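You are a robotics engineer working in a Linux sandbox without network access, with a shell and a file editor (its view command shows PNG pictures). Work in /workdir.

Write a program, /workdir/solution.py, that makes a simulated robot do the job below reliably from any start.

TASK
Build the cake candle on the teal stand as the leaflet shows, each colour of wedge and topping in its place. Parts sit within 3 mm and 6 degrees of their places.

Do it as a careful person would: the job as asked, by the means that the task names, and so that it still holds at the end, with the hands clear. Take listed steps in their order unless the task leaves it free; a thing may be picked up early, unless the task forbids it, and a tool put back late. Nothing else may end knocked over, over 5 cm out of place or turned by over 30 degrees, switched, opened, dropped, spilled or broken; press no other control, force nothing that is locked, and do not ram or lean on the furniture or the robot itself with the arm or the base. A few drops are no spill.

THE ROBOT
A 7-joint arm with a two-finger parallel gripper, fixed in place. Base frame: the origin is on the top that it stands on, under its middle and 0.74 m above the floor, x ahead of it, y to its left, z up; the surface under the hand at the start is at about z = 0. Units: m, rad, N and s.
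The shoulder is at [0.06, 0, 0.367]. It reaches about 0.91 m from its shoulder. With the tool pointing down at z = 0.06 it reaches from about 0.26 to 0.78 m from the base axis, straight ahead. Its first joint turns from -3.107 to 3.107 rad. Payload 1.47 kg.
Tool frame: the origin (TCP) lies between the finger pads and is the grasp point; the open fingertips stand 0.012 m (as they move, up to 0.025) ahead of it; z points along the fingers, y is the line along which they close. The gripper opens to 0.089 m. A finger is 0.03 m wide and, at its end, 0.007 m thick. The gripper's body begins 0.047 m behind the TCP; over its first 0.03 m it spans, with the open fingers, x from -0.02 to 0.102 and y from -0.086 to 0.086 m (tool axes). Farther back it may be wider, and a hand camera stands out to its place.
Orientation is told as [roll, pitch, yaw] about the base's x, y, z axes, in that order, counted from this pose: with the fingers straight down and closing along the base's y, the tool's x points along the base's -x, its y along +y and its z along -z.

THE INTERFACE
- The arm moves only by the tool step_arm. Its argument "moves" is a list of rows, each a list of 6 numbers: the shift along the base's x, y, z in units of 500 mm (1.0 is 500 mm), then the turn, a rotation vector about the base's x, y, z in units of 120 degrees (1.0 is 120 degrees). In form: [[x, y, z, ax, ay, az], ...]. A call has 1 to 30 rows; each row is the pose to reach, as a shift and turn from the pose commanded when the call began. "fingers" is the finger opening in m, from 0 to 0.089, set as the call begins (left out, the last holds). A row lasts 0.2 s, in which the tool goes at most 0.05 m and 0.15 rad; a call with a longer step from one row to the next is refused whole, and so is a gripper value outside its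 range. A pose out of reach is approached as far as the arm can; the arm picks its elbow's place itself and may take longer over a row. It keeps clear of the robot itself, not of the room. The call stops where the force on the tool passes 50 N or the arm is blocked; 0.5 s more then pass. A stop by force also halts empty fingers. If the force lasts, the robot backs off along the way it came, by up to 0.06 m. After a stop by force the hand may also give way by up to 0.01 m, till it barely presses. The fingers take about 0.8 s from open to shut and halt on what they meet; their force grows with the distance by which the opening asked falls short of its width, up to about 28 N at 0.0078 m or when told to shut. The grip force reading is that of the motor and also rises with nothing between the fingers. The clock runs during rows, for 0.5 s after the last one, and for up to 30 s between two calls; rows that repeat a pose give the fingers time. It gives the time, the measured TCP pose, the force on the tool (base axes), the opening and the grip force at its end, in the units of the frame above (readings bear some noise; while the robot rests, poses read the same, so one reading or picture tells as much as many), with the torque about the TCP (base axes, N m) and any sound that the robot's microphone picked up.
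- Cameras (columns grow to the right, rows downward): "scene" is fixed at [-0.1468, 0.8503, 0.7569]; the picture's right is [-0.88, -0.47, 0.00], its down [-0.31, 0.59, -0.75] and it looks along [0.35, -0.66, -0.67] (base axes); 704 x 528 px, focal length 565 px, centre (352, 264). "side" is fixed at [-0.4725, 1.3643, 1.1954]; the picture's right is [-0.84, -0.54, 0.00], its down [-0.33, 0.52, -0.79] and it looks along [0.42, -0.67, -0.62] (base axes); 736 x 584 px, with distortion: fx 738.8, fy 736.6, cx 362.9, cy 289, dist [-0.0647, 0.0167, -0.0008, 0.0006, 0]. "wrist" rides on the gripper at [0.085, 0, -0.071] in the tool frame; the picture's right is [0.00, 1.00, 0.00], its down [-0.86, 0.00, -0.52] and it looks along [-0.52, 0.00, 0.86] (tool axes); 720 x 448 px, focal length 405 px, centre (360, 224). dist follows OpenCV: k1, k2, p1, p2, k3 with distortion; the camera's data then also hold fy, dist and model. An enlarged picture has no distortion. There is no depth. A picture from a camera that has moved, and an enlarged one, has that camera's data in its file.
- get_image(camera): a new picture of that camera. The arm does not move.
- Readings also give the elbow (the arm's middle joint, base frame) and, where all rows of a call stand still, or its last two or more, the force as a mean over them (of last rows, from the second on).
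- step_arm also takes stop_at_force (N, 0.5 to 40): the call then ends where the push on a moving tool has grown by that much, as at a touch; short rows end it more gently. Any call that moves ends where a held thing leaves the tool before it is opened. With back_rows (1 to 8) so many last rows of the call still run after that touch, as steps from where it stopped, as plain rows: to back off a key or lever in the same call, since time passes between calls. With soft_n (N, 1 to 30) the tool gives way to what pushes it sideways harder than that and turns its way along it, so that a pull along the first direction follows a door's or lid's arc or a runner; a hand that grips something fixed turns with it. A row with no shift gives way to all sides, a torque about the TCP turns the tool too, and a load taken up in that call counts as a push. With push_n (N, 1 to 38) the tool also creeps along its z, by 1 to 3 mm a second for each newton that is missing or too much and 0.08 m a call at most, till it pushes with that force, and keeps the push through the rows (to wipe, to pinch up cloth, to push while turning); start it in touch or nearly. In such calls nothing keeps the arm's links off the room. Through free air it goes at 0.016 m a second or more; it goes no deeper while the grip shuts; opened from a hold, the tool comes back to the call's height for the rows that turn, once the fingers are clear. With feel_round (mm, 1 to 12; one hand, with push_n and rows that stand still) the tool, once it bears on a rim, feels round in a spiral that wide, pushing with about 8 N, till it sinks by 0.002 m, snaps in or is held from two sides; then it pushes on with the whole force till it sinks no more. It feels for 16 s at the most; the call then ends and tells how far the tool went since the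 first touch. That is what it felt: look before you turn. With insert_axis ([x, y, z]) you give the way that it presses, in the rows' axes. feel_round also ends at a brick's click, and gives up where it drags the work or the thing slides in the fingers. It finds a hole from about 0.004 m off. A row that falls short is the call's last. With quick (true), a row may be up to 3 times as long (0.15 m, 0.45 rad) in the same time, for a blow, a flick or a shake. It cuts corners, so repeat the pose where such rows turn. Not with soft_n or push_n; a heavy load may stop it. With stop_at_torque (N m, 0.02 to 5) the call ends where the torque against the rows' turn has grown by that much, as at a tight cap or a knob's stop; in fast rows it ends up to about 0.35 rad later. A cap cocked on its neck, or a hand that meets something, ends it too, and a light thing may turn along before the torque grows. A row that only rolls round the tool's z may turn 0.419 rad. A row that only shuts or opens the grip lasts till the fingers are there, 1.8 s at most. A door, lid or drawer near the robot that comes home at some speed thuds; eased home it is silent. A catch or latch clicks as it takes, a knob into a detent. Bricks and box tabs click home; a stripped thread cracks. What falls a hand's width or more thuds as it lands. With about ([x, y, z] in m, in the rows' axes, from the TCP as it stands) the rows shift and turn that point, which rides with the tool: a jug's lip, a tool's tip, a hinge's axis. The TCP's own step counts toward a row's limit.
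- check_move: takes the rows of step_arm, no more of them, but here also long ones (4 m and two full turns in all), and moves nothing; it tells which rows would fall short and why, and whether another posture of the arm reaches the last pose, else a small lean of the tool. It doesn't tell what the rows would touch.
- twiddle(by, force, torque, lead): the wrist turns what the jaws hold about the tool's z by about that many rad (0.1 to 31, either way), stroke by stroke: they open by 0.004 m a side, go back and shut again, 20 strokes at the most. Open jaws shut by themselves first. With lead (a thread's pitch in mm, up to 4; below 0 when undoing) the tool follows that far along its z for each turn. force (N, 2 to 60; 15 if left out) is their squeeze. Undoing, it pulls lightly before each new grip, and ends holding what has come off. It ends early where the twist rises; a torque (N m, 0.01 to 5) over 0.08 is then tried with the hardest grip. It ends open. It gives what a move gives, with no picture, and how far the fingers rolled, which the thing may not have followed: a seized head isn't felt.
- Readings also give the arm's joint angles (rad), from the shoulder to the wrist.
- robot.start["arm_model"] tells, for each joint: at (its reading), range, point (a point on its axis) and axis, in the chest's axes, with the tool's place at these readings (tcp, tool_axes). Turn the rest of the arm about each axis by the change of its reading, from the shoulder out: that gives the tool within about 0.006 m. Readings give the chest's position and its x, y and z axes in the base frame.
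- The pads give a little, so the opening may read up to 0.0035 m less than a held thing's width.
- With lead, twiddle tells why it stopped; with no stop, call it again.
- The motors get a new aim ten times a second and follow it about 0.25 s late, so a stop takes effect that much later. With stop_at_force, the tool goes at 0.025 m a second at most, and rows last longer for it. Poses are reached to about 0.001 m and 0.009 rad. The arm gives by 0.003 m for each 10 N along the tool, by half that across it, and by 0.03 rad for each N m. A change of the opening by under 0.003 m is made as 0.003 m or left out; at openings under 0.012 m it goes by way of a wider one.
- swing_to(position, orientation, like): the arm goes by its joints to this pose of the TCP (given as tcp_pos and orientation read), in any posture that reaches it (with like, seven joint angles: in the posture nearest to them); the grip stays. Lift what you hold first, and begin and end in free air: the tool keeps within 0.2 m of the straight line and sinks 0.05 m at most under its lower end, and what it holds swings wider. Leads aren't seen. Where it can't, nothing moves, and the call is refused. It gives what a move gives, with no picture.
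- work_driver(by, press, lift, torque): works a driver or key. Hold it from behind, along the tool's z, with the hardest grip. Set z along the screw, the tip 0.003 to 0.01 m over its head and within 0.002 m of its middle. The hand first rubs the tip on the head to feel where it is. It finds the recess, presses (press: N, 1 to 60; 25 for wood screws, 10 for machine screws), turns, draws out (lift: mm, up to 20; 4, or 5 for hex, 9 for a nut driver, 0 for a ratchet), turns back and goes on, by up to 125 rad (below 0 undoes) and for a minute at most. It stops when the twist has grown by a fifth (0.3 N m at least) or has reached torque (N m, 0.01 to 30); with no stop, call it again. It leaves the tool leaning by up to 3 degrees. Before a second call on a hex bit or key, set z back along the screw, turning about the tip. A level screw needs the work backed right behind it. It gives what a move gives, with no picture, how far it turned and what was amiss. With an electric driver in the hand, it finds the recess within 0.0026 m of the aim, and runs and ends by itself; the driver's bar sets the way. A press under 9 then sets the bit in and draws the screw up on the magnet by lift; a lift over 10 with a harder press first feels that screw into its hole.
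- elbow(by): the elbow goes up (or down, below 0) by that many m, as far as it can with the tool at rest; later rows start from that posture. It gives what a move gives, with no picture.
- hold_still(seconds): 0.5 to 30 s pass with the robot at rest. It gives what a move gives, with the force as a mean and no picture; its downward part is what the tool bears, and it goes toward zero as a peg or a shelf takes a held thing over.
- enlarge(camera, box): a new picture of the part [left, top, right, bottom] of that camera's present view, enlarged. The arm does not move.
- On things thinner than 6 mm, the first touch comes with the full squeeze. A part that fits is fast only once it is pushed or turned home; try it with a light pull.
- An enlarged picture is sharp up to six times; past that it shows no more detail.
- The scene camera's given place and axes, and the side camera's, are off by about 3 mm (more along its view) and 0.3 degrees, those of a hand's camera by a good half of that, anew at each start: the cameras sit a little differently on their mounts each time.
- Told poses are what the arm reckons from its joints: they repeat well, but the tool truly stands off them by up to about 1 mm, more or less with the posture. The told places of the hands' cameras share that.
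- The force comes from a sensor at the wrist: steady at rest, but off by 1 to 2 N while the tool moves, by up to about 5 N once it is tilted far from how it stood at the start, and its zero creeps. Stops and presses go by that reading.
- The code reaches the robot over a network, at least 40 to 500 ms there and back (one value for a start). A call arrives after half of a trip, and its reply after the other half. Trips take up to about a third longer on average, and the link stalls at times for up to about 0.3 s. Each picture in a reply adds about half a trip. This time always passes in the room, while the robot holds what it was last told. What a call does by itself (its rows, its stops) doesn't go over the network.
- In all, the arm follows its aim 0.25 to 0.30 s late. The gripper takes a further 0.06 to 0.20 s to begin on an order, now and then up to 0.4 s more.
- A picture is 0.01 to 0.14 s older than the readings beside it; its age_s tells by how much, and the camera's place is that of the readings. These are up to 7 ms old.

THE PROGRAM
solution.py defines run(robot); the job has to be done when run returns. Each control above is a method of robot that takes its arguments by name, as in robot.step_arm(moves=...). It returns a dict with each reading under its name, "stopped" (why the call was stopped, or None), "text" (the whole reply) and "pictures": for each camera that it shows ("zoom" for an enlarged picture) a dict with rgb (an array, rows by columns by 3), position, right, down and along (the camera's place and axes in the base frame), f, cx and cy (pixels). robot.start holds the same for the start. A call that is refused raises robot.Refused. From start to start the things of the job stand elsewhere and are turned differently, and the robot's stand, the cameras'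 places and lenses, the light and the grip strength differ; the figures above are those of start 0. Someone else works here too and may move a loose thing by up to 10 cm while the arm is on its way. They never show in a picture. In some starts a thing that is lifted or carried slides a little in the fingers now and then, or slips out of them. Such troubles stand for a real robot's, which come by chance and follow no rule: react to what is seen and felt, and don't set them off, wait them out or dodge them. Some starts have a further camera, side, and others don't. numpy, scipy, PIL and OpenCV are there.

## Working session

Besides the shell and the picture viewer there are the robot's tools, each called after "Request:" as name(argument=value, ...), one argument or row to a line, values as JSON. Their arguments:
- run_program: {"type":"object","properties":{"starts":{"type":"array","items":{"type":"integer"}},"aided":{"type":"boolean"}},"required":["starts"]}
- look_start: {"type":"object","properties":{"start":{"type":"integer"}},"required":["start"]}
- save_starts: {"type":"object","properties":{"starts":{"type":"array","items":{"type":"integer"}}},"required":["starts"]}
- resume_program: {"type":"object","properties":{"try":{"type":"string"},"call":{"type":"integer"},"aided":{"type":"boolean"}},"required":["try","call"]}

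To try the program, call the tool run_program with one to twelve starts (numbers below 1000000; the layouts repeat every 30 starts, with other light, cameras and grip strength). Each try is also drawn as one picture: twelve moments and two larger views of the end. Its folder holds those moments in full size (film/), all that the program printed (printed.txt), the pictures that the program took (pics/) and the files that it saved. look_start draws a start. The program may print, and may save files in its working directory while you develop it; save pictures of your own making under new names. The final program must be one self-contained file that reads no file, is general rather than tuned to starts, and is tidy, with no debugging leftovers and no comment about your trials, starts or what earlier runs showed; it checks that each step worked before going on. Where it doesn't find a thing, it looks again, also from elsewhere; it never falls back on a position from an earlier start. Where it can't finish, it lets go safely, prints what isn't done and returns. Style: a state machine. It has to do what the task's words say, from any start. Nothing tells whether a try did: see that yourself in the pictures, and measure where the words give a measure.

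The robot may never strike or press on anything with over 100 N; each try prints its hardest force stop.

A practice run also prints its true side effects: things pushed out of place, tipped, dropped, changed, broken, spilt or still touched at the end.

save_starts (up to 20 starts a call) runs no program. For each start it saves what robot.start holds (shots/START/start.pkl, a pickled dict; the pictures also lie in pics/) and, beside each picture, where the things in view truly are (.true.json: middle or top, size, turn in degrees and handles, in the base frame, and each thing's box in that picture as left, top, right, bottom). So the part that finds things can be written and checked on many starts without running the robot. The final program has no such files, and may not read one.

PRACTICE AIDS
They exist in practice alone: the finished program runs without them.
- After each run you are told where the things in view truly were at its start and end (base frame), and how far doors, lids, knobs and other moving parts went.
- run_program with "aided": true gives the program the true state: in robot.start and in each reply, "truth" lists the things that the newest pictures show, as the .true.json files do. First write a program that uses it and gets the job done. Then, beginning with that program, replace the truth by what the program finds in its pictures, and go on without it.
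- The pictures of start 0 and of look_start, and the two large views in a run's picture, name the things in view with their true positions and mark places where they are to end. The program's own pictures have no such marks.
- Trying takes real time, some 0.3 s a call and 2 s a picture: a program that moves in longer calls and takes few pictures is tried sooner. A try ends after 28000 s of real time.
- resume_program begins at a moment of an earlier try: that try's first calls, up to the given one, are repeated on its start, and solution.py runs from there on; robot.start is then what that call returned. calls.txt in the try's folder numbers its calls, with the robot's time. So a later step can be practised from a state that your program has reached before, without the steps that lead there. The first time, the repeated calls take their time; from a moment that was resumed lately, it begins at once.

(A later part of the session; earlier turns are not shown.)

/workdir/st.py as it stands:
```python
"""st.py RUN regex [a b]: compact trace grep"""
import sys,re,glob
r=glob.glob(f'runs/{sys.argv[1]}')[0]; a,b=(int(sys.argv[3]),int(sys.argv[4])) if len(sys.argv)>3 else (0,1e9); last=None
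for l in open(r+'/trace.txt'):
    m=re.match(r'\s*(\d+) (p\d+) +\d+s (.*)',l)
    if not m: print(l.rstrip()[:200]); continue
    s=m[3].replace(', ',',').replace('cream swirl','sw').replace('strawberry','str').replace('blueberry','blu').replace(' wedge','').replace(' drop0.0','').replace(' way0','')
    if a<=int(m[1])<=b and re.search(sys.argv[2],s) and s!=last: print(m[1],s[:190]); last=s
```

Request:
run_program(
  starts=[45,47,50,51,52,53,55,56,57,58,59,168],
  aided=true,
)

```text
start 45: the program ran to its end; ended at 878 s after 463 calls; force stops 0; side effects: none; picture: runs/016_start45/film.png
truly, at the start (base frame, m): pink wax cake wedge middle [0.268, 0.626, 0.024], turned 166.0 degrees; wax strawberry middle [0.206, 0.31, 0.018], turned -8.0 degrees; brown wax cake wedge middle [0.3, 0.345, 0.024], turned 13.0 degrees; wax cream swirl middle [0.15, 0.545, 0.017], turned -70.0 degrees; yellow wax cake wedge middle [0.304, 0.712, 0.024], turned -103.0 degrees; wax blueberry middle [0.322, 0.121, 0.013], turned 26.0 degrees; pink wax cake wedge middle [0.237, 0.118, 0.024], turned 44.0 degrees; wax strawberry middle [0.429, 0.531, 0.018], turned -156.0 degrees; brown wax cake wedge middle [0.141, 0.73, 0.024], turned 123.0 degrees; wax cream swirl middle [0.11, 0.275, 0.017], turned 94.0 degrees; yellow wax cake wedge middle [0.277, 0.242, 0.024], turned -52.0 degrees; wax blueberry middle [0.313, 0.176, 0.013], turned -9.0 degrees; cream centre candle middle [0.387, 0.625, 0.045], turned -179.0 degrees; purple wax flower middle [0.148, 0.349, 0.007], turned -94.0 degrees; topping rack middle [0.41, 0.28, 0.009], turned -90.0 degrees; teal cake stand middle [0.27, 0.48, 0.018], turned -90.0 degrees
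truly, at the end (base frame, m): pink wax cake wedge middle [0.223, 0.481, 0.054], turned -180.0 degrees; wax strawberry middle [0.323, 0.481, 0.079], turned 37.0 degrees; brown wax cake wedge middle [0.294, 0.521, 0.054], turned 60.0 degrees; wax cream swirl middle [0.297, 0.527, 0.078], turned -145.0 degrees; yellow wax cake wedge middle [0.247, 0.521, 0.054], turned 119.0 degrees; wax blueberry middle [0.297, 0.435, 0.074], turned -168.0 degrees; pink wax cake wedge middle [0.317, 0.481, 0.054], turned 0.0 degrees; wax strawberry middle [0.218, 0.481, 0.079], turned 86.0 degrees; brown wax cake wedge middle [0.248, 0.441, 0.054], turned -120.0 degrees; wax cream swirl middle [0.244, 0.437, 0.078], turned -10.0 degrees; yellow wax cake wedge middle [0.294, 0.439, 0.054], turned -60.0 degrees; wax blueberry middle [0.245, 0.526, 0.074], turned 155.0 degrees; cream centre candle middle [0.27, 0.481, 0.075], turned -75.0 degrees; purple wax flower middle [0.27, 0.482, 0.105], turned 30.0 degrees; teal cake stand middle [0.27, 0.48, 0.018], turned -90.0 degrees; topping rack middle [0.41, 0.28, 0.009], turned -90.0 degrees
The cake is built.

start 47: the program ran to its end; ended at 1036 s after 467 calls; force stops 0; side effects: none; picture: runs/016_start47/film.png
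truly, at the start (base frame, m): pink wax cake wedge middle [0.294, 0.5, 0.024], turned 86.0 degrees; wax strawberry middle [0.459, 0.151, 0.018], turned -93.0 degrees; brown wax cake wedge middle [0.19, 0.093, 0.024], turned 26.0 degrees; wax cream swirl middle [0.111, 0.288, 0.017], turned 62.0 degrees; yellow wax cake wedge middle [0.152, 0.588, 0.024], turned -104.0 degrees; wax blueberry middle [0.518, -0.021, 0.013], turned 82.0 degrees; pink wax cake wedge middle [0.089, 0.353, 0.024], turned 110.0 degrees; wax strawberry middle [0.344, 0.032, 0.018], turned 12.0 degrees; brown wax cake wedge middle [0.427, 0.596, 0.024], turned -35.0 degrees; wax cream swirl middle [0.515, 0.111, 0.017], turned -169.0 degrees; yellow wax cake wedge middle [0.282, 0.245, 0.024], turned 20.0 degrees; wax blueberry middle [0.287, 0.087, 0.013], turned -64.0 degrees; cream centre candle middle [0.404, 0.724, 0.045], turned -63.0 degrees; purple wax flower middle [0.163, 0.226, 0.007], turned -80.0 degrees; teal cake stand middle [0.27, 0.38, 0.018], turned -90.0 degrees; topping rack middle [0.41, 0.18, 0.009], turned -90.0 degrees
truly, at the end (base frame, m): pink wax cake wedge middle [0.225, 0.38, 0.054], turned 180.0 degrees; wax strawberry middle [0.219, 0.381, 0.079], turned -75.0 degrees; brown wax cake wedge middle [0.248, 0.34, 0.054], turned -120.0 degrees; wax cream swirl middle [0.245, 0.336, 0.078], turned -76.0 degrees; yellow wax cake wedge middle [0.247, 0.421, 0.054], turned 120.0 degrees; wax blueberry middle [0.244, 0.426, 0.074], turned 121.0 degrees; pink wax cake wedge middle [0.317, 0.38, 0.054], turned 0.0 degrees; wax strawberry middle [0.324, 0.38, 0.079], turned -92.0 degrees; brown wax cake wedge middle [0.293, 0.42, 0.054], turned 60.0 degrees;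 wax cream swirl middle [0.296, 0.426, 0.078], turned -48.0 degrees; yellow wax cake wedge middle [0.294, 0.34, 0.054], turned -60.0 degrees; wax blueberry middle [0.297, 0.336, 0.074], turned -97.0 degrees; cream centre candle middle [0.272, 0.38, 0.075], turned -93.0 degrees; purple wax flower middle [0.271, 0.38, 0.105], turned 151.0 degrees; teal cake stand middle [0.27, 0.38, 0.018], turned -90.0 degrees; topping rack middle [0.41, 0.18, 0.009], turned -90.0 degrees
The brown wedge slipped out of the fingers.
The blueberry slipped out of the fingers.
The cake is built.

start 50: the program ran to its end; ended at 1072 s after 472 calls; force stops 0; side effects: none; picture: runs/016_start50/film.png
truly, at the start (base frame, m): pink wax cake wedge middle [0.468, 0.558, 0.024], turned -69.0 degrees; wax strawberry middle [0.657, 0.183, 0.018], turned 131.0 degrees; brown wax cake wedge middle [0.429, 0.428, 0.024], turned 49.0 degrees; wax cream swirl middle [0.419, 0.165, 0.017], turned 105.0 degrees; yellow wax cake wedge middle [0.583, 0.437, 0.024], turned -40.0 degrees; wax blueberry middle [0.314, 0.037, 0.013], turned -55.0 degrees; pink wax cake wedge middle [0.346, 0.208, 0.024], turned -122.0 degrees; wax strawberry middle [0.319, 0.132, 0.018], turned -141.0 degrees; brown wax cake wedge middle [0.325, 0.331, 0.024], turned 172.0 degrees; wax cream swirl middle [0.617, 0.205, 0.017], turned 125.0 degrees; yellow wax cake wedge middle [0.379, -0.223, 0.024], turned -36.0 degrees; wax blueberry middle [0.617, 0.305, 0.013], turned -158.0 degrees; cream centre candle middle [0.748, 0.324, 0.045], turned -73.0 degrees; purple wax flower middle [0.479, -0.049, 0.007], turned 173.0 degrees; teal cake stand middle [0.495, 0.255, 0.018], turned -135.0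 degrees; topping rack middle [0.453, 0.014, 0.009], turned -135.0 degrees
truly, at the end (base frame, m): pink wax cake wedge middle [0.462, 0.287, 0.054], turned 136.0 degrees; wax strawberry middle [0.532, 0.219, 0.079], turned 41.0 degrees; brown wax cake wedge middle [0.451, 0.242, 0.054], turned -165.0 degrees; wax cream swirl middle [0.42, 0.196, 0.011], turned -119.0 degrees; yellow wax cake wedge middle [0.507, 0.299, 0.054], turned 75.0 degrees; wax blueberry middle [0.508, 0.304, 0.074], turned -84.0 degrees; pink wax cake wedge middle [0.528, 0.223, 0.054], turned -45.0 degrees; wax strawberry middle [0.458, 0.291, 0.079], turned 138.0 degrees; brown wax cake wedge middle [0.54, 0.267, 0.054], turned 15.0 degrees; wax cream swirl middle [0.446, 0.241, 0.078], turned 176.0 degrees; yellow wax cake wedge middle [0.483, 0.21, 0.054], turned -105.0 degrees; wax blueberry middle [0.482, 0.204, 0.074], turned -89.0 degrees; cream centre candle middle [0.496, 0.255, 0.075], turned 43.0 degrees; purple wax flower middle [0.479, -0.049, 0.007], turned 173.0 degrees; teal cake stand middle [0.495, 0.255, 0.018], turned -135.0 degrees; topping rack middle [0.453, 0.014, 0.009], turned -135.0 degrees
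The strawberry slipped out of the fingers.
Not done: a cream swirl of step 5 is not in its place.
Not done: a flower of step 6 is not in its place.

start 51: the program ran to its end; ended at 710 s after 380 calls; force stops 0; side effects: none; picture: runs/016_start51/film.png
truly, at the start (base frame, m): pink wax cake wedge middle [0.266, -0.132, 0.024], turned 98.0 degrees; wax strawberry middle [0.583, -0.245, 0.018], turned 82.0 degrees; brown wax cake wedge middle [0.536, -0.415, 0.024], turned 78.0 degrees; wax cream swirl middle [0.717, -0.287, 0.017], turned 30.0 degrees; yellow wax cake wedge middle [0.27, 0.003, 0.024], turned -42.0 degrees; wax blueberry middle [0.589, -0.081, 0.013], turned -34.0 degrees; pink wax cake wedge middle [0.451, -0.338, 0.024], turned 33.0 degrees; wax strawberry middle [0.74, -0.407, 0.018], turned -78.0 degrees; brown wax cake wedge middle [0.4, 0.014, 0.024], turned -122.0 degrees; wax cream swirl middle [0.64, -0.441, 0.017], turned -16.0 degrees; yellow wax cake wedge middle [0.648, -0.334, 0.024], turned 92.0 degrees; wax blueberry middle [0.722, -0.46, 0.013], turned 44.0 degrees; cream centre candle middle [0.281, 0.104, 0.045], turned -56.0 degrees; purple wax flower middle [0.314, -0.221, 0.007], turned 49.0 degrees; teal cake stand middle [0.488, -0.177, 0.018], turned -45.0 degrees
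truly, at the end (base frame, m): pink wax cake wedge middle [0.456, -0.21, 0.054], turned -134.0 degrees; wax strawberry middle [0.451, -0.214, 0.079], turned 9.0 degrees; brown wax cake wedge middle [0.501, -0.221, 0.054], turned -75.0 degrees; wax cream swirl middle [0.475, -0.127, 0.078], turned -28.0 degrees; yellow wax cake wedge middle [0.534, -0.188, 0.054], turned -14.0 degrees; wax blueberry middle [0.539, -0.19, 0.074], turned -123.0 degrees; pink wax cake wedge middle [0.522, -0.143, 0.054], turned 45.0 degrees; wax strawberry middle [0.526, -0.139, 0.079], turned 164.0 degrees; brown wax cake wedge middle [0.477, -0.133, 0.054], turned 105.0 degrees; wax cream swirl middle [0.502, -0.226, 0.078], turned -1.0 degrees; yellow wax cake wedge middle [0.443, -0.165, 0.054], turned 165.0 degrees; wax blueberry middle [0.438, -0.163, 0.074], turned 46.0 degrees; cream centre candle middle [0.489, -0.177, 0.075], turned -51.0 degrees; purple wax flower middle [0.49, -0.177, 0.105], turned 135.0 degrees; teal cake stand middle [0.488, -0.177, 0.018], turned -45.0 degrees; leaflet middle [0.691, 0.012, 0.133], turned -46.0 degrees
The cake is built.

start 52: the program ran to its end; ended at 662 s after 366 calls; force stops 0; side effects: none; picture: runs/016_start52/film.png
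truly, at the start (base frame, m): pink wax cake wedge middle [0.4, 0.701, 0.024], turned -35.0 degrees; wax strawberry middle [0.272, 0.282, 0.018], turned 76.0 degrees; brown wax cake wedge middle [0.11, 0.52, 0.024], turned 170.0 degrees; wax cream swirl middle [0.403, 0.515, 0.017], turned 57.0 degrees; yellow wax cake wedge middle [0.247, 0.7, 0.024], turned 25.0 degrees; wax blueberry middle [0.477, 0.097, 0.013], turned -105.0 degrees; pink wax cake wedge middle [0.56, 0.166, 0.024], turned 0.0 degrees; wax strawberry middle [0.302, 0.547, 0.018], turned 107.0 degrees; brown wax cake wedge middle [0.206, 0.568, 0.024], turned -115.0 degrees; wax cream swirl middle [0.344, 0.194, 0.017], turned 48.0 degrees; yellow wax cake wedge middle [0.297, 0.034, 0.024], turned 61.0 degrees; wax blueberry middle [0.229, 0.245, 0.013], turned -107.0 degrees; cream centre candle middle [0.137, 0.672, 0.045], turned -179.0 degrees; purple wax flower middle [0.142, 0.361, 0.007], turned 144.0 degrees; teal cake stand middle [0.27, 0.43, 0.018], turned -90.0 degrees; topping rack middle [0.41, 0.23, 0.009], turned -90.0 degrees
truly, at the end (base frame, m): pink wax cake wedge middle [0.225, 0.43, 0.054], turned -180.0 degrees; wax strawberry middle [0.323, 0.431, 0.079], turned 120.0 degrees; brown wax cake wedge middle [0.246, 0.39, 0.054], turned -120.0 degrees; wax cream swirl middle [0.244, 0.385, 0.078], turned 74.0 degrees; yellow wax cake wedge middle [0.246, 0.47, 0.054], turned 120.0 degrees; wax blueberry middle [0.297, 0.385, 0.074], turned 61.0 degrees; pink wax cake wedge middle [0.317, 0.43, 0.054], turned 0.0 degrees; wax strawberry middle [0.219, 0.43, 0.079], turned -150.0 degrees; brown wax cake wedge middle [0.293, 0.471, 0.054], turned 60.0 degrees; wax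 cream swirl middle [0.296, 0.475, 0.078], turned 123.0 degrees; yellow wax cake wedge middle [0.294, 0.39, 0.054], turned -60.0 degrees; wax blueberry middle [0.244, 0.475, 0.074], turned 73.0 degrees; cream centre candle middle [0.271, 0.43, 0.075], turned 151.0 degrees; purple wax flower middle [0.27, 0.43, 0.105], turned -151.0 degrees; teal cake stand middle [0.27, 0.43, 0.018], turned -90.0 degrees; topping rack middle [0.41, 0.23, 0.009], turned -90.0 degrees
The cake is built.

start 53: the program ran to its end; ended at 735 s after 371 calls; force stops 0; side effects: none; picture: runs/016_start53/film.png
truly, at the start (base frame, m): pink wax cake wedge middle [0.632, 0.309, 0.024], turned -108.0 degrees; wax strawberry middle [0.306, -0.253, 0.018], turned -69.0 degrees; brown wax cake wedge middle [0.326, 0.192, 0.024], turned 128.0 degrees; wax cream swirl middle [0.29, 0.072, 0.017], turned -73.0 degrees; yellow wax cake wedge middle [0.584, 0.026, 0.024], turned 140.0 degrees; wax blueberry middle [0.256, 0.126, 0.013], turned 13.0 degrees; pink wax cake wedge middle [0.327, 0.006, 0.024], turned -139.0 degrees; wax strawberry middle [0.299, -0.177, 0.018], turned -171.0 degrees; brown wax cake wedge middle [0.613, 0.179, 0.024], turned 57.0 degrees; wax cream swirl middle [0.35, -0.116, 0.017], turned -76.0 degrees; yellow wax cake wedge middle [0.411, -0.044, 0.024], turned -85.0 degrees; wax blueberry middle [0.592, -0.046, 0.013], turned 37.0 degrees; cream centre candle middle [0.373, 0.27, 0.045], turned 152.0 degrees; purple wax flower middle [0.224, -0.072, 0.007], turned 161.0 degrees; teal cake stand middle [0.495, 0.113, 0.018], turned -135.0 degrees
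truly, at the end (base frame, m): pink wax cake wedge middle [0.462, 0.145, 0.054], turned 135.0 degrees; wax strawberry middle [0.458, 0.15, 0.079], turned 49.0 degrees; brown wax cake wedge middle [0.45, 0.101, 0.054], turned -165.0 degrees; wax cream swirl middle [0.445, 0.099, 0.078], turned -73.0 degrees; yellow wax cake wedge middle [0.483, 0.069, 0.054], turned -105.0 degrees; wax blueberry middle [0.481, 0.062, 0.074], turned -92.0 degrees; pink wax cake wedge middle [0.528, 0.08, 0.054], turned -45.0 degrees; wax strawberry middle [0.532, 0.075, 0.079], turned 98.0 degrees; brown wax cake wedge middle [0.54, 0.125, 0.054], turned 15.0 degrees; wax cream swirl middle [0.545, 0.126, 0.078], turned -104.0 degrees; yellow wax cake wedge middle [0.507, 0.157, 0.054], turned 75.0 degrees; wax blueberry middle [0.508, 0.162, 0.074], turned -68.0 degrees; cream centre candle middle [0.495, 0.112, 0.075], turned 17.0 degrees; purple wax flower middle [0.494, 0.113, 0.105], turned -75.0 degrees; teal cake stand middle [0.495, 0.113, 0.018], turned -135.0 degrees; topping rack middle [0.453, -0.127, 0.009], turned -135.0 degrees
The cake is built.

start 55: the program ran to its end; ended at 874 s after 410 calls; force stops 0; side effects: none; picture: runs/016_start55/film.png
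truly, at the start (base frame, m): pink wax cake wedge middle [0.086, 0.512, 0.024], turned 150.0 degrees; wax strawberry middle [0.433, -0.008, 0.018], turned 109.0 degrees; brown wax cake wedge middle [0.246, 0.112, 0.024], turned 23.0 degrees; wax cream swirl middle [0.233, 0.033, 0.017], turned -108.0 degrees; yellow wax cake wedge middle [0.201, 0.654, 0.024], turned -87.0 degrees; wax blueberry middle [0.346, 0.103, 0.013], turned -169.0 degrees; pink wax cake wedge middle [0.184, 0.204, 0.024], turned -68.0 degrees; wax strawberry middle [0.146, 0.372, 0.018], turned 174.0 degrees; brown wax cake wedge middle [0.217, 0.546, 0.024], turned -6.0 degrees; wax cream swirl middle [0.565, 0.138, 0.017], turned 104.0 degrees; yellow wax cake wedge middle [0.3, 0.224, 0.024], turned -48.0 degrees; wax blueberry middle [0.384, 0.452, 0.013], turned -86.0 degrees; cream centre candle middle [0.35, 0.703, 0.045], turned 31.0 degrees; purple wax flower middle [0.381, -0.045, 0.007], turned 178.0 degrees; teal cake stand middle [0.27, 0.38, 0.018], turned -90.0 degrees; topping rack middle [0.41, 0.18, 0.009], turned -90.0 degrees
truly, at the end (base frame, m): pink wax cake wedge middle [0.316, 0.38, 0.054], turned 0.0 degrees; wax strawberry middle [0.322, 0.38, 0.079], turned 20.0 degrees; brown wax cake wedge middle [0.248, 0.34, 0.054], turned -120.0 degrees; wax cream swirl middle [0.245, 0.335, 0.078], turned -101.0 degrees; yellow wax cake wedge middle [0.247, 0.42, 0.054], turned 120.0 degrees; wax blueberry middle [0.244, 0.425, 0.074], turned 42.0 degrees; pink wax cake wedge middle [0.224, 0.38, 0.054], turned -180.0 degrees; wax strawberry middle [0.218, 0.38, 0.079], turned 53.0 degrees; brown wax cake wedge middle [0.293, 0.421, 0.054], turned 60.0 degrees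; wax cream swirl middle [0.296, 0.426, 0.078], turned -96.0 degrees; yellow wax cake wedge middle [0.293, 0.341, 0.054], turned -60.0 degrees; wax blueberry middle [0.297, 0.335, 0.074], turned 170.0 degrees; cream centre candle middle [0.27, 0.38, 0.075], turned 46.0 degrees; purple wax flower middle [0.27, 0.38, 0.105], turned -91.0 degrees; teal cake stand middle [0.27, 0.38, 0.018], turned -90.0 degrees; topping rack middle [0.41, 0.18, 0.009], turned -90.0 degrees
The yellow wedge slipped out of the fingers.
The cake is built.

start 56: the program ran to its end; ended at 631 s after 330 calls; force stops 0; side effects: none; picture: runs/016_start56/film.png
truly, at the start (base frame, m): pink wax cake wedge middle [0.316, 0.736, 0.024], turned -54.0 degrees; wax strawberry middle [0.503, 0.2, 0.018], turned 82.0 degrees; brown wax cake wedge middle [0.111, 0.578, 0.024], turned -57.0 degrees; wax cream swirl middle [0.354, 0.369, 0.017], turned 94.0 degrees; yellow wax cake wedge middle [0.208, 0.691, 0.024], turned -19.0 degrees; wax blueberry middle [0.129, 0.413, 0.013], turned 152.0 degrees; pink wax cake wedge middle [0.257, 0.31, 0.024], turned 20.0 degrees; wax strawberry middle [0.421, 0.523, 0.018], turned -3.0 degrees; brown wax cake wedge middle [0.338, 0.628, 0.024], turned 23.0 degrees; wax cream swirl middle [0.507, 0.107, 0.017], turned -121.0 degrees; yellow wax cake wedge middle [0.094, 0.332, 0.024], turned -69.0 degrees; wax blueberry middle [0.348, 0.299, 0.013], turned 53.0 degrees; cream centre candle middle [0.113, 0.721, 0.045], turned -74.0 degrees; purple wax flower middle [0.231, 0.088, 0.007], turned 171.0 degrees; teal cake stand middle [0.27, 0.48, 0.018], turned -90.0 degrees; topping rack middle [0.41, 0.28, 0.009], turned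 -90.0 degrees
truly, at the end (base frame, m): pink wax cake wedge middle [0.316, 0.481, 0.054], turned 0.0 degrees; wax strawberry middle [0.217, 0.48, 0.079], turned 158.0 degrees; brown wax cake wedge middle [0.294, 0.521, 0.054], turned 60.0 degrees; wax cream swirl middle [0.296, 0.527, 0.078], turned 95.0 degrees; yellow wax cake wedge middle [0.293, 0.44, 0.054], turned -60.0 degrees; wax blueberry middle [0.296, 0.434, 0.074], turned -87.0 degrees; pink wax cake wedge middle [0.223, 0.48, 0.054], turned 180.0 degrees; wax strawberry middle [0.321, 0.481, 0.079], turned -92.0 degrees; brown wax cake wedge middle [0.247, 0.441, 0.054], turned -120.0 degrees; wax cream swirl middle [0.244, 0.437, 0.078], turned 179.0 degrees; yellow wax cake wedge middle [0.247, 0.521, 0.054], turned 120.0 degrees; wax blueberry middle [0.244, 0.526, 0.074], turned 113.0 degrees; cream centre candle middle [0.27, 0.48, 0.075], turned 16.0 degrees; purple wax flower middle [0.269, 0.48, 0.105], turned -30.0 degrees; teal cake stand middle [0.27, 0.48, 0.018], turned -90.0 degrees; topping rack middle [0.41, 0.28, 0.009], turned -90.0 degrees
The cake is built.

start 57: the program ran to its end; ended at 2514 s after 1281 calls; force stops 0; side effects: none; picture: runs/016_start57/film.png
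truly, at the start (base frame, m): pink wax cake wedge middle [0.425, 0.349, 0.024], turned -114.0 degrees; wax strawberry middle [0.401, 0.213, 0.018], turned -173.0 degrees; brown wax cake wedge middle [0.354, 0.103, 0.024], turned 89.0 degrees; wax cream swirl middle [0.676, 0.193, 0.017], turned 170.0 degrees; yellow wax cake wedge middle [0.751, 0.232, 0.024], turned 163.0 degrees; wax blueberry middle [0.211, -0.171, 0.013], turned -33.0 degrees; pink wax cake wedge middle [0.253, 0.027, 0.024], turned -18.0 degrees; wax strawberry middle [0.476, 0.266, 0.018], turned -125.0 degrees; brown wax cake wedge middle [0.558, 0.348, 0.024], turned -41.0 degrees; wax cream swirl middle [0.272, -0.149, 0.017], turned 123.0 degrees; yellow wax cake wedge middle [0.462, 0.003, 0.024], turned 81.0 degrees; wax blueberry middle [0.688, 0.109, 0.013], turned 88.0 degrees; cream centre candle middle [0.372, 0.29, 0.045], turned 158.0 degrees; purple wax flower middle [0.364, -0.062, 0.007], turned -61.0 degrees; teal cake stand middle [0.53, 0.148, 0.018], turned -135.0 degrees
truly, at the end (base frame, m): pink wax cake wedge middle [0.496, 0.181, 0.054], turned 135.0 degrees; wax strawberry middle [0.566, 0.109, 0.079], turned -126.0 degrees; brown wax cake wedge middle [0.574, 0.159, 0.054], turned 15.0 degrees; wax cream swirl middle [0.578, 0.161, 0.078], turned 62.0 degrees; yellow wax cake wedge middle [0.517, 0.102, 0.054], turned -104.0 degrees; wax blueberry middle [0.542, 0.199, 0.074], turned -109.0 degrees; pink wax cake wedge middle [0.562, 0.114, 0.054], turned -45.0 degrees; wax strawberry middle [0.492, 0.185, 0.079], turned 41.0 degrees; brown wax cake wedge middle [0.483, 0.136, 0.054], turned -165.0 degrees; wax cream swirl middle [0.476, 0.135, 0.078],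 turned 180.0 degrees; yellow wax cake wedge middle [0.54, 0.194, 0.054], turned 75.0 degrees; wax blueberry middle [0.515, 0.096, 0.074], turned 172.0 degrees; cream centre candle middle [0.528, 0.146, 0.075], turned 139.0 degrees; purple wax flower middle [0.528, 0.147, 0.105], turned -136.0 degrees; teal cake stand middle [0.529, 0.148, 0.018], turned -135.0 degrees; topping rack middle [0.488, -0.092, 0.009], turned -135.0 degrees
Not done: a yellow wedge of step 3 is not in its place.

start 58: the program ran to its end; ended at 810 s after 348 calls; force stops 0; side effects: none; picture: runs/016_start58/film.png
truly, at the start (base frame, m): pink wax cake wedge middle [0.402, 0.721, 0.024], turned 88.0 degrees; wax strawberry middle [0.43, 0.444, 0.018], turned -110.0 degrees; brown wax cake wedge middle [0.114, 0.451, 0.024], turned 81.0 degrees; wax cream swirl middle [0.371, 0.569, 0.017], turned -178.0 degrees; yellow wax cake wedge middle [0.243, 0.725, 0.024], turned 93.0 degrees; wax blueberry middle [0.194, 0.207, 0.013], turned -118.0 degrees; pink wax cake wedge middle [0.303, 0.104, 0.024], turned 50.0 degrees; wax strawberry middle [0.07, 0.389, 0.018], turned -144.0 degrees; brown wax cake wedge middle [0.034, 0.635, 0.024], turned -1.0 degrees; wax cream swirl middle [0.503, 0.162, 0.017], turned -43.0 degrees; yellow wax cake wedge middle [0.315, 0.277, 0.024], turned 116.0 degrees; wax blueberry middle [0.593, 0.17, 0.013], turned 9.0 degrees; cream centre candle middle [0.318, 0.577, 0.045], turned 6.0 degrees; purple wax flower middle [0.355, 0.023, 0.007], turned -38.0 degrees; topping rack middle [0.41, 0.23, 0.009], turned -90.0 degrees; leaflet middle [0.574, 0.413, 0.133], turned -90.0 degrees
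truly, at the end (base frame, m): pink wax cake wedge middle [0.224, 0.43, 0.054], turned 180.0 degrees; wax strawberry middle [0.323, 0.431, 0.079], turned 26.0 degrees; brown wax cake wedge middle [0.246, 0.39, 0.054], turned -120.0 degrees; wax cream swirl middle [0.244, 0.384, 0.078], turned 152.0 degrees; yellow wax cake wedge middle [0.293, 0.39, 0.054], turned -60.0 degrees; wax blueberry middle [0.243, 0.475, 0.074], turned 3.0 degrees; pink wax cake wedge middle [0.317, 0.431, 0.054], turned 0.0 degrees; wax strawberry middle [0.217, 0.43, 0.079], turned -10.0 degrees; brown wax cake wedge middle [0.292, 0.47, 0.054], turned 60.0 degrees; wax cream swirl middle [0.295, 0.474, 0.078], turned -74.0 degrees; yellow wax cake wedge middle [0.247, 0.47, 0.054], turned 120.0 degrees; wax blueberry middle [0.297, 0.384, 0.074], turned 26.0 degrees; cream centre candle middle [0.27, 0.43, 0.075], turned 81.0 degrees; purple wax flower middle [0.269, 0.43, 0.105], turned -150.0 degrees; teal cake stand middle [0.27, 0.43, 0.018], turned -90.0 degrees; leaflet middle [0.574, 0.413, 0.133], turned -90.0 degrees
The cake is built.

start 59: the program ran to its end; ended at 788 s after 369 calls; force stops 0; side effects: none; picture: runs/016_start59/film.png
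truly, at the start (base frame, m): pink wax cake wedge middle [0.657, 0.471, 0.024], turned 46.0 degrees; wax strawberry middle [0.545, 0.042, 0.018], turned 107.0 degrees; brown wax cake wedge middle [0.393, -0.005, 0.024], turned 153.0 degrees; wax cream swirl middle [0.624, 0.278, 0.017], turned 143.0 degrees; yellow wax cake wedge middle [0.593, 0.391, 0.024], turned 68.0 degrees; wax blueberry middle [0.3, -0.034, 0.013], turned 39.0 degrees; pink wax cake wedge middle [0.206, 0.001, 0.024], turned 177.0 degrees; wax strawberry middle [0.235, 0.134, 0.018], turned -39.0 degrees; brown wax cake wedge middle [0.6, 0.084, 0.024], turned -108.0 degrees; wax cream swirl middle [0.393, -0.194, 0.017], turned -21.0 degrees; yellow wax cake wedge middle [0.246, -0.117, 0.024], turned 80.0 degrees; wax blueberry middle [0.436, -0.243, 0.013], turned 83.0 degrees; cream centre candle middle [0.646, 0.187, 0.045], turned -40.0 degrees; purple wax flower middle [0.338, 0.065, 0.007], turned -124.0 degrees; topping rack middle [0.417, -0.092, 0.009], turned -135.0 degrees; leaflet middle [0.674, -0.07, 0.133], turned -133.0 degrees
truly, at the end (base frame, m): pink wax cake wedge middle [0.427, 0.182, 0.054], turned 135.0 degrees; wax strawberry middle [0.422, 0.187, 0.079], turned 54.0 degrees; brown wax cake wedge middle [0.505, 0.161, 0.054], turned 15.0 degrees; wax cream swirl middle [0.411, 0.135, 0.078], turned -83.0 degrees; yellow wax cake wedge middle [0.472, 0.192, 0.054], turned 75.0 degrees; wax blueberry middle [0.473, 0.197, 0.074], turned -77.0 degrees; pink wax cake wedge middle [0.492, 0.116, 0.054], turned -45.0 degrees; wax strawberry middle [0.496, 0.112, 0.079], turned -84.0 degrees; brown wax cake wedge middle [0.416, 0.137, 0.054], turned -165.0 degrees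; wax cream swirl middle [0.511, 0.162, 0.078], turned 144.0 degrees; yellow wax cake wedge middle [0.447, 0.104, 0.054], turned -105.0 degrees; wax blueberry middle [0.446, 0.098, 0.074], turned 21.0 degrees; cream centre candle middle [0.46, 0.149, 0.075], turned 35.0 degrees; purple wax flower middle [0.461, 0.148, 0.105], turned -75.0 degrees; teal cake stand middle [0.46, 0.149, 0.018], turned -135.0 degrees; topping rack middle [0.417, -0.092, 0.009], turned -135.0 degrees
The cake is built.

start 168: the program ran to its end; ended at 933 s after 394 calls; force stops 0; side effects: none; picture: runs/016_start168/film.png
truly, at the start (base frame, m): pink wax cake wedge middle [0.439, -0.333, 0.024], turned -61.0 degrees; wax strawberry middle [0.656, -0.397, 0.018], turned -9.0 degrees; brown wax cake wedge middle [0.354, -0.09, 0.024], turned -76.0 degrees; wax cream swirl middle [0.43, 0.064, 0.017], turned -12.0 degrees; yellow wax cake wedge middle [0.323, -0.337, 0.024], turned 36.0 degrees; wax blueberry middle [0.57, -0.177, 0.009], turned -51.0 degrees; pink wax cake wedge middle [0.697, -0.3, 0.024], turned -144.0 degrees; wax strawberry middle [0.616, -0.344, 0.018], turned -143.0 degrees; brown wax cake wedge middle [0.257, 0.048, 0.024], turned 116.0 degrees; wax cream swirl middle [0.526, -0.32, 0.017], turned -138.0 degrees; yellow wax cake wedge middle [0.87, -0.22, 0.024], turned 88.0 degrees; wax blueberry middle [0.566, -0.27, 0.013], turned -3.0 degrees; cream centre candle middle [0.332, 0.149, 0.045], turned -139.0 degrees; purple wax flower middle [0.375, -0.243, 0.007], turned -163.0 degrees; teal cake stand middle [0.488, -0.177, 0.018], turned -45.0 degrees; green dinner candle middle [0.236, 0.16, 0.067], turned -45.0 degrees
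truly, at the end (base frame, m): pink wax cake wedge middle [0.456, -0.209, 0.054], turned -135.0 degrees; wax strawberry middle [0.525, -0.14, 0.079], turned -144.0 degrees; brown wax cake wedge middle [0.476, -0.131, 0.054], turned 105.0 degrees; wax cream swirl middle [0.501, -0.227, 0.078], turned 81.0 degrees; yellow wax cake wedge middle [0.533, -0.188, 0.054], turned -15.0 degrees; wax blueberry middle [0.437, -0.164, 0.074], turned -94.0 degrees; pink wax cake wedge middle [0.521, -0.144, 0.054], turned 45.0 degrees; wax strawberry middle [0.452, -0.212, 0.079], turned -156.0 degrees; brown wax cake wedge middle [0.5, -0.221, 0.054], turned -75.0 degrees; wax cream swirl middle [0.475, -0.125, 0.078], turned -107.0 degrees; yellow wax cake wedge middle [0.443, -0.164, 0.054], turned 165.0 degrees; wax blueberry middle [0.538, -0.19, 0.074], turned -108.0 degrees; cream centre candle middle [0.489, -0.178, 0.075], turned -33.0 degrees; purple wax flower middle [0.489, -0.177, 0.105], turned -165.0 degrees; teal cake stand middle [0.488, -0.177, 0.018], turned -45.0 degrees; leaflet middle [0.718, 0.024, 0.133], turned -48.0 degrees
The cake is built.
```

```bash
cd /workdir && python3 score.py 016 && grep -h merit runs/016*/trace.txt | awk '{print $5}' | sort -n | head -20 | tr '\n' ' '; echo; python3 st.py 016_start50 'plan|grip|SLIP|TOUCH|STOP|no route|divert|short|misfit|held' | tail -70 | cut -c1-200
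```

```text
016_start168 L18 OK (worst 1.9mm 0deg) | align1 inspe14 searc0 appro19 grip17 carry17 relea17 stop0 ref1  931s 179s
016_start45 L15 OK (worst 2.2mm 1deg) | align1 inspe16 searc0 appro18 grip18 carry26 relea18 stop0 ref0  877s 132s
016_start47 L17 OK (worst 2.0mm 1deg) | align1 inspe16 searc2 appro20 grip20 carry25 relea18 stop2 ref0  1033s 139s
016_start50 L20 BAD swirl 103.0mm 0deg; flower 319.8mm 8deg (worst 1.3mm 1deg) | align1 inspe33 searc8 appro16 grip14 carry22 relea13 stop1 ref0  1070s 193s
016_start51 L21 OK (worst 2.0mm 1deg) | align1 inspe9 searc0 appro18 grip16 carry19 relea15 stop0 ref1  709s 110s
016_start52 L22 OK (worst 1.4mm 1deg) | align1 inspe8 searc0 appro17 grip15 carry20 relea15 stop0 ref0  661s 107s
016_start53 L23 OK (worst 1.3mm 1deg) | align1 inspe12 searc0 appro18 grip16 carry15 relea15 stop0 ref0  734s 119s
016_start55 L25 OK (worst 1.1mm 1deg) | align1 inspe10 searc19 appro17 grip16 carry15 relea14 stop1 ref0  872s 165s
016_start56 L26 OK (worst 2.0mm 0deg) | align1 inspe10 searc0 appro16 grip14 carry14 relea14 stop0 ref0  630s 103s
016_start57 L27 OK (worst 2.8mm 1deg) | align2 inspe74 searc0 appro56 grip35 carry85 relea35 stop0 ref3  2513s 501s
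016_start58 L28 OK (worst 1.4mm 1deg) | align1 inspe11 searc0 appro16 grip15 carry15 relea15 stop0 ref0  807s 101s
016_start59 L29 OK (worst 2.3mm 1deg) | align1 inspe9 searc0 appro16 grip16 carry18 relea16 stop0 ref0  786s 110s
0.00 0.00 0.00 0.00 0.00 0.00 0.00 0.00 0.00 0.01 0.01 0.02 0.02 0.03 0.03 0.03 0.04 0.04 0.04 0.04 
98 short 7.65 [0.07,-0.06,7.65]
101 held 0.71 <yellow [487,210,113] t0 y-105 ERR [1.4,-0.6,1.7] t1 dy0.0> [0.25,0.2,-0.0] 0.06
104 short 5.30 [-0.29,-0.17,5.3]
107 held 0.70 <yellow [487,211,113] t0 y-105 ERR [1.0,-0.2,1.7] t1 dy0.1> [0.14,0.02,0.18] 0.11
110 short 4.86 [-0.68,-0.79,4.86]
113 held 0.70 <yellow [486,211,113] t0 y-105 ERR [1.1,-0.3,1.5] t0 dy0.2> [1.27,0.46,-0.3] 0.24
116 short 7.53 [0.3,0.15,7.53]
119 held 0.72 <yellow [488,210,113] t0 y-105 ERR [1.0,-0.0,1.0] t0 dy0.0> [-1.23,-0.68,0.01] 0.26
122 short 2.08 [-0.26,-0.27,2.08]
126 misfit True [0.87,0.55] <yellow [483,211,54] t0 y-104 ERR [-0.5,0.3,-0.5] t0 dy0.6>
126 plan <pink [348,208,23] t0 y-123 ERR [2.3,0.2,-0.5] t0 dy-0.9> 6 <cost1.2 w48 op64 place0 goal [528,223,30] t0> None
133 grip 47.50 48.00 [-0.21,-0.38,-0.06]
137 held 0.67 <pink [528,223,112] t4 y-45 ERR [-0.4,0.1,1.4] t4 dy-0.2> [-2.16,-0.96,1.09] 3.99
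140 short 0.76 [-0.34,-0.04,0.76]
144 misfit True [0.68,0.01] <pink [527,225,54] t0 y-45 ERR [-1.2,1.6,0.1] t0 dy0.1>
144 plan <brown [327,331,24] t0 y172 ERR [1.9,-0.5,-0.5] t0 dy-0.3> 8 <cost1.2 w48 op64 place0 goal [539,269,31] t0> None
151 grip 47.50 48.00 [0.45,0.45,1.04]
155 held 0.61 <brown [539,269,115] t1 y16 ERR [1.2,1.3,1.4] t0 dy0.5> [-0.14,-0.51,-1.37] 0.60
158 short 1.57 [0.28,-0.56,1.57]
162 misfit True [0.23,0.27] <brown [539,268,54] t0 y15 ERR [-0.7,1.4,-0.1] t0 dy-0.2>
162 plan <yellow [584,437,23] t0 y-40 ERR [0.8,-0.0,-0.5] t0 dy0.2> 10 <cost8.2 w48 op64 place45 goal [506,301,30] t0> None
169 grip 47.50 48.00 [-0.04,0.08,0.07]
174 held 0.80 <yellow [506,300,115] t1 y75 ERR [0.7,-0.7,0.9] t0 dy-0.0> [0.7,-0.64,-0.01] 0.33
177 short 0.25 [0.26,-0.13,0.25]
181 misfit True [0.72,0.62] <yellow [509,298,54] t0 y76 ERR [0.5,-2.0,0.4] t0 dy0.7>
181 plan <candle [749,326,45] t0 y-0 ERR [1.0,1.5,0.0] t0> 12 <cost0.5 w42 op58 place10 goal [496,253,31] t0> None
188 grip 41.30 42.00 [0.33,-0.21,0.76]
192 held 0.79 <candle [496,251,137] t0 y120 ERR [2.0,-0.5,0.3] t0> [0.03,-0.32,-0.69] 0.29
195 short -0.02 [0.48,0.06,-0.02]
199 misfit False [1.54,0.0] <candle [498,255,75] t0 y-135 ERR [2.2,-0.2,0.4] t0>
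202 misfit True [1.07,0.0] <candle [494,255,75] t0 y-135 ERR [-2.0,0.3,0.4] t0>
216 plan <str [322,133,18] t0 y-0 ERR [2.6,0.8,-0.5] t0> 1 <cost0.9 w23 op39 place0 goal [456,292,62] t0> None
223 grip 22.30 22.90 [-0.27,-0.02,-0.52]
225 STOPPED swing_to the held thing left the tool; the commanded pose is now the measured one
225 SLIP <str [320,134,18] t0 y-0 ERR [1.4,1.5,-0.5] t0>
234 plan <str [395,145,13] t122 y-85 ERR [0.7,-0.4,1.0] t122> 1 None <cost9.5 w23 op39 place44 goal [473,50,22] t68>
241 grip 23.20 22.90 [0.01,-0.01,-0.04]
244 held 0.63 <str [471,34,74] t67 y-100 ERR [0.9,1.0,-0.4] t67> [0.01,-0.06,-0.51] 0.63
247 short 0.96 [0.11,0.06,0.96]
253 plan <str [471,31,29] t65 y-97 ERR [0.9,0.3,1.2] t72> 1 <cost5.2 w23 op39 place65 goal [456,292,62] t0> None
261 grip 23.20 22.90 [0.45,-0.44,0.11]
266 held 0.70 <str [457,292,127] t1 y-59 ERR [0.6,1.5,2.1] t5> [2.42,-0.57,-1.53] 0.78
269 short 3.52 [0.05,0.1,3.52]
273 misfit True [0.52,0.0] <str [459,292,78] t0 y135 ERR [1.5,0.8,-0.5] t0>
277 plan <sw [618,205,16] t0 y38 ERR [0.9,-0.2,-0.5] t0> 3 <cost2.3 w23 op39 place0 goal [446,242,61] t0> None
286 grip 23.60 23.40 [-0.24,-0.29,0.29]
290 held 0.36 <sw [445,242,126] t1 y90 ERR [0.1,-0.4,2.5] t3> [1.48,0.15,-3.11] 0.53
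293 short 2.05 [-0.17,0.01,2.05]
297 misfit True [1.95,0.0] <sw [449,241,78] t0 y-165 ERR [2.8,-0.2,0.5] t0>
309 plan <blu [616,302,14] t0 y-0 ERR [-0.5,-3.0,0.7] t0> 5 <cost1.0 w20 op36 place0 goal [484,204,62] t0> None
316 grip 19.90 20.00 [-0.57,0.34,-0.58]
320 held 0.64 <blu [484,205,123] t1 y60 ERR [-0.4,0.1,2.5] t3> [1.6,0.01,-2.64] 1.00
323 short 2.42 [0.75,0.76,2.42]
327 misfit True [1.03,0.0] <blu [483,208,75] t0 y-105 ERR [0.6,3.7,0.9] t0>
330 plan <str [657,185,18] t0 y-1 ERR [-0.3,2.1,-0.5] t0> 7 <cost0.9 w23 op39 place0 goal [533,221,62] t0> None
337 grip 22.80 22.90 [-0.18,-0.34,0.08]
340 held 0.45 <str [532,221,125] t0 y-90 ERR [0.3,1.0,-0.1] t1> [-0.19,-0.35,-0.27] 0.40
343 short -0.39 [0.08,0.12,-0.39]
347 misfit True [1.26,0.0] <str [533,221,79] t0 y-45 ERR [0.7,2.1,0.1] t0>
357 plan <sw [622,60,11] t93 y58 ERR [201.9,-136.4,0.4] t128> 9 None None
364 plan <blu [317,36,14] t0 y0 ERR [2.7,-1.5,0.7] t0> 11 <cost2.4 w20 op36 place10 goal [509,308,61] t0> None
371 grip 20.40 20.00 [0.16,-0.21,-0.05]
375 held 0.70 <blu [509,308,121] t0 y-30 ERR [0.1,-0.7,1.5] t0> [0.12,-0.64,-0.25] 0.48
378 short 0.60 [0.32,0.26,0.6]
382 misfit True [0.41,0.0] <blu [508,303,75] t0 y75 ERR [0.3,-0.9,0.9] t0>
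382 plan <sw [617,51,11] t93 y86 ERR [196.9,-144.9,0.4] t128> 9 None None
385 plan <sw [617,51,11] t93 y85 ERR [197.4,-144.6,0.4] t128> 9 None None
412 plan <sw [833,274,11] t128 y-145 ERR [386.5,33.4,-67.1] t0> 9 None None
460 plan <sw [420,197,12] t53 y145 ERR [0.4,1.2,1.0] t128> 9 None <cost7.1 w23 op30 way10 place10 goal [290,286,2] t53>
463 plan <sw [422,196,11] t128 y87 ERR [2.3,0.2,-0.1] t128> 9 None <cost3.2 w23 op39 place0 goal [285,293,21] t128>
```

```bash
cd /workdir && python3 st.py 016_start50 '<sw|SEARCH|SLIP|gone|moved' 220 480 | cut -c1-160
```

```text
225 SLIP <str [320,134,18] t0 y-0 ERR [1.4,1.5,-0.5] t0>
225 -- SEARCH
277 relocate 3 0.48 0.81 0.18 <sw [618,205,16] t0 y-1 ERR [0.9,-0.2,-0.5] t0>
277 plan <sw [618,205,16] t0 y38 ERR [0.9,-0.2,-0.5] t0> 3 <cost2.3 w23 op39 place0 goal [446,242,61] t0> None
282 relocate 4 0.57 0.85 0.15 <sw [617,203,16] t0 y36 ERR [0.4,-1.8,-0.5] t0>
290 held 0.36 <sw [445,242,126] t1 y90 ERR [0.1,-0.4,2.5] t3> [1.48,0.15,-3.11] 0.53
297 relocate 1 0.90 0.90 0.06 <sw [449,241,78] t0 y90 ERR [2.8,-0.2,0.5] t0>
297 misfit True [1.95,0.0] <sw [449,241,78] t0 y-165 ERR [2.8,-0.2,0.5] t0>
350 relocate 3 0.56 0.26 0.00 <sw [636,72,11] t128 y-165 ERR [216.1,-124.3,-0.1] t128>
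350 relocate 1 0.33 0.33 0.02 <sw [628,62,12] t53 y-166 ERR [207.7,-133.7,1.0] t128>
353 relocate 4 0.36 0.10 0.02 <sw [627,62,11] t93 y81 ERR [206.5,-133.7,0.4] t128>
353 relocate 1 0.57 0.57 0.01 <sw [629,67,11] t128 y53 ERR [209.0,-128.5,-0.1] t128>
357 relocate 2 0.82 0.93 0.01 <sw [622,60,11] t93 y58 ERR [201.9,-136.4,0.4] t128>
357 plan <sw [622,60,11] t93 y58 ERR [201.9,-136.4,0.4] t128> 9 None None
360 relocate 3 0.92 0.67 0.01 <sw [617,51,11] t93 y86 ERR [196.9,-144.9,0.4] t128>
360 relocate 1 0.75 0.75 0.02 <sw [633,67,11] t93 y-144 ERR [213.1,-128.7,0.4] t128>
382 plan <sw [617,51,11] t93 y86 ERR [196.9,-144.9,0.4] t128> 9 None None
385 relocate 4 0.83 0.32 0.01 <sw [617,51,11] t93 y85 ERR [197.4,-144.6,0.4] t128>
385 relocate 1 0.35 0.35 0.03 <sw [620,54,12] t53 y-165 ERR [199.7,-142.4,1.0] t128>
385 plan <sw [617,51,11] t93 y85 ERR [197.4,-144.6,0.4] t128> 9 None None
389 relocate 4 0.66 0.21 0.00 <sw [619,53,11] t128 y71 ERR [199.4,-143.1,-0.1] t128>
389 relocate 1 0.37 0.37 0.01 <sw [625,57,11] t93 y-170 ERR [204.5,-138.7,0.4] t128>
389 -- SEARCH
398 found <sw [831,271,11] t93 y54 ERR [385.0,30.4,-66.6] t0>
403 relocate 2 0.34 0.33 0.02 <sw [831,271,11] t128 y67 ERR [385.2,30.2,-67.1] t0>
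403 relocate 1 0.55 0.55 0.01 <sw [829,272,11] t128 y55 ERR [383.4,31.1,-67.1] t0>
406 relocate 1 0.66 0.66 0.04 <sw [829,278,11] t93 y177 ERR [382.7,37.0,-66.6] t0>
409 relocate 2 0.45 0.27 0.03 <sw [835,275,11] t128 y105 ERR [389.0,34.0,-67.1] t0>
409 relocate 1 0.35 0.35 0.05 <sw [834,275,11] t93 y-167 ERR [388.5,33.8,-66.6] t0>
412 relocate 3 0.50 0.69 0.02 <sw [833,274,11] t128 y-145 ERR [386.5,33.4,-67.1] t0>
412 relocate 1 0.66 0.66 0.01 <sw [832,274,11] t93 y-163 ERR [385.7,33.0,-66.6] t0>
412 plan <sw [833,274,11] t128 y-145 ERR [386.5,33.4,-67.1] t0> 9 None None
416 relocate 3 0.52 0.17 0.01 <sw [832,276,11] t128 y-143 ERR [386.2,34.8,-67.1] t0>
416 relocate 1 0.43 0.43 0.01 <sw [838,277,11] t93 y-176 ERR [392.1,36.0,-66.6] t0>
416 moved <sw [838,277,11] t93 y-176 ERR [392.1,36.0,-66.6] t0> <sw [775,215,11] t93 y-164 ERR [329.2,-25.8,-66.6] t0>
419 relocate 2 0.48 0.71 0.01 <sw [770,215,11] t93 y-180 ERR [324.0,-26.4,-66.6] t0>
422 relocate 3 0.55 0.61 0.01 <sw [770,215,11] t93 y-175 ERR [324.5,-26.3,-66.6] t0>
422 relocate 1 0.51 0.51 0.00 <sw [770,213,11] t128 y55 ERR [324.3,-28.4,-67.1] t0>
425 relocate 4 0.48 0.05 0.04 <sw [771,215,11] t93 y-176 ERR [325.0,-25.8,-66.6] t0>
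425 relocate 1 0.35 0.35 0.00 <sw [774,211,11] t128 y163 ERR [328.3,-29.8,-67.1] t0>
425 -- SEARCH
434 found <sw [784,222,12] t53 y74 ERR [338.5,-18.9,-66.0] t0>
439 relocate 2 0.36 0.52 0.01 <sw [781,223,11] t93 y84 ERR [334.9,-18.0,-66.6] t0>
439 relocate 1 0.42 0.42 0.05 <sw [790,232,11] t128 y-141 ERR [343.9,-9.1,-67.1] t0>
439 -- SEARCH
443 found <sw [422,193,11] t128 y89 ERR [1.9,-3.2,-0.1] t128>
447 relocate 2 0.57 0.76 0.05 <sw [425,198,11] t93 y140 ERR [4.7,2.2,0.4] t128>
451 relocate 2 0.62 0.69 0.04 <sw [424,199,11] t128 y35 ERR [3.6,2.9,-0.1] t128>
451 relocate 1 0.67 0.67 0.00 <sw [423,200,11] t128 y87 ERR [2.5,3.8,-0.1] t128>
455 relocate 3 0.44 0.20 0.04 <sw [423,199,11] t128 y41 ERR [3.5,2.6,-0.1] t128>
455 relocate 1 0.66 0.66 0.01 <sw [419,202,11] t93 y92 ERR [-1.5,6.3,0.4] t128>
460 relocate 2 0.49 0.61 0.01 <sw [420,197,12] t53 y145 ERR [0.4,1.2,1.0] t128>
460 relocate 1 0.86 0.86 0.01 <sw [422,196,11] t128 y87 ERR [2.4,0.2,-0.1] t128>
460 plan <sw [420,197,12] t53 y145 ERR [0.4,1.2,1.0] t128> 9 None <cost7.1 w23 op30 way10 place10 goal [290,286,2] t53>
463 relocate 3 0.68 0.91 0.05 <sw [422,196,11] t128 y87 ERR [2.3,0.2,-0.1] t128>
463 plan <sw [422,196,11] t128 y87 ERR [2.3,0.2,-0.1] t128> 9 None <cost3.2 w23 op39 place0 goal [285,293,21] t128>
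467 relocate 3 0.61 0.89 0.02 <sw [422,198,11] t128 y79 ERR [2.2,2.0,-0.1] t128>
```

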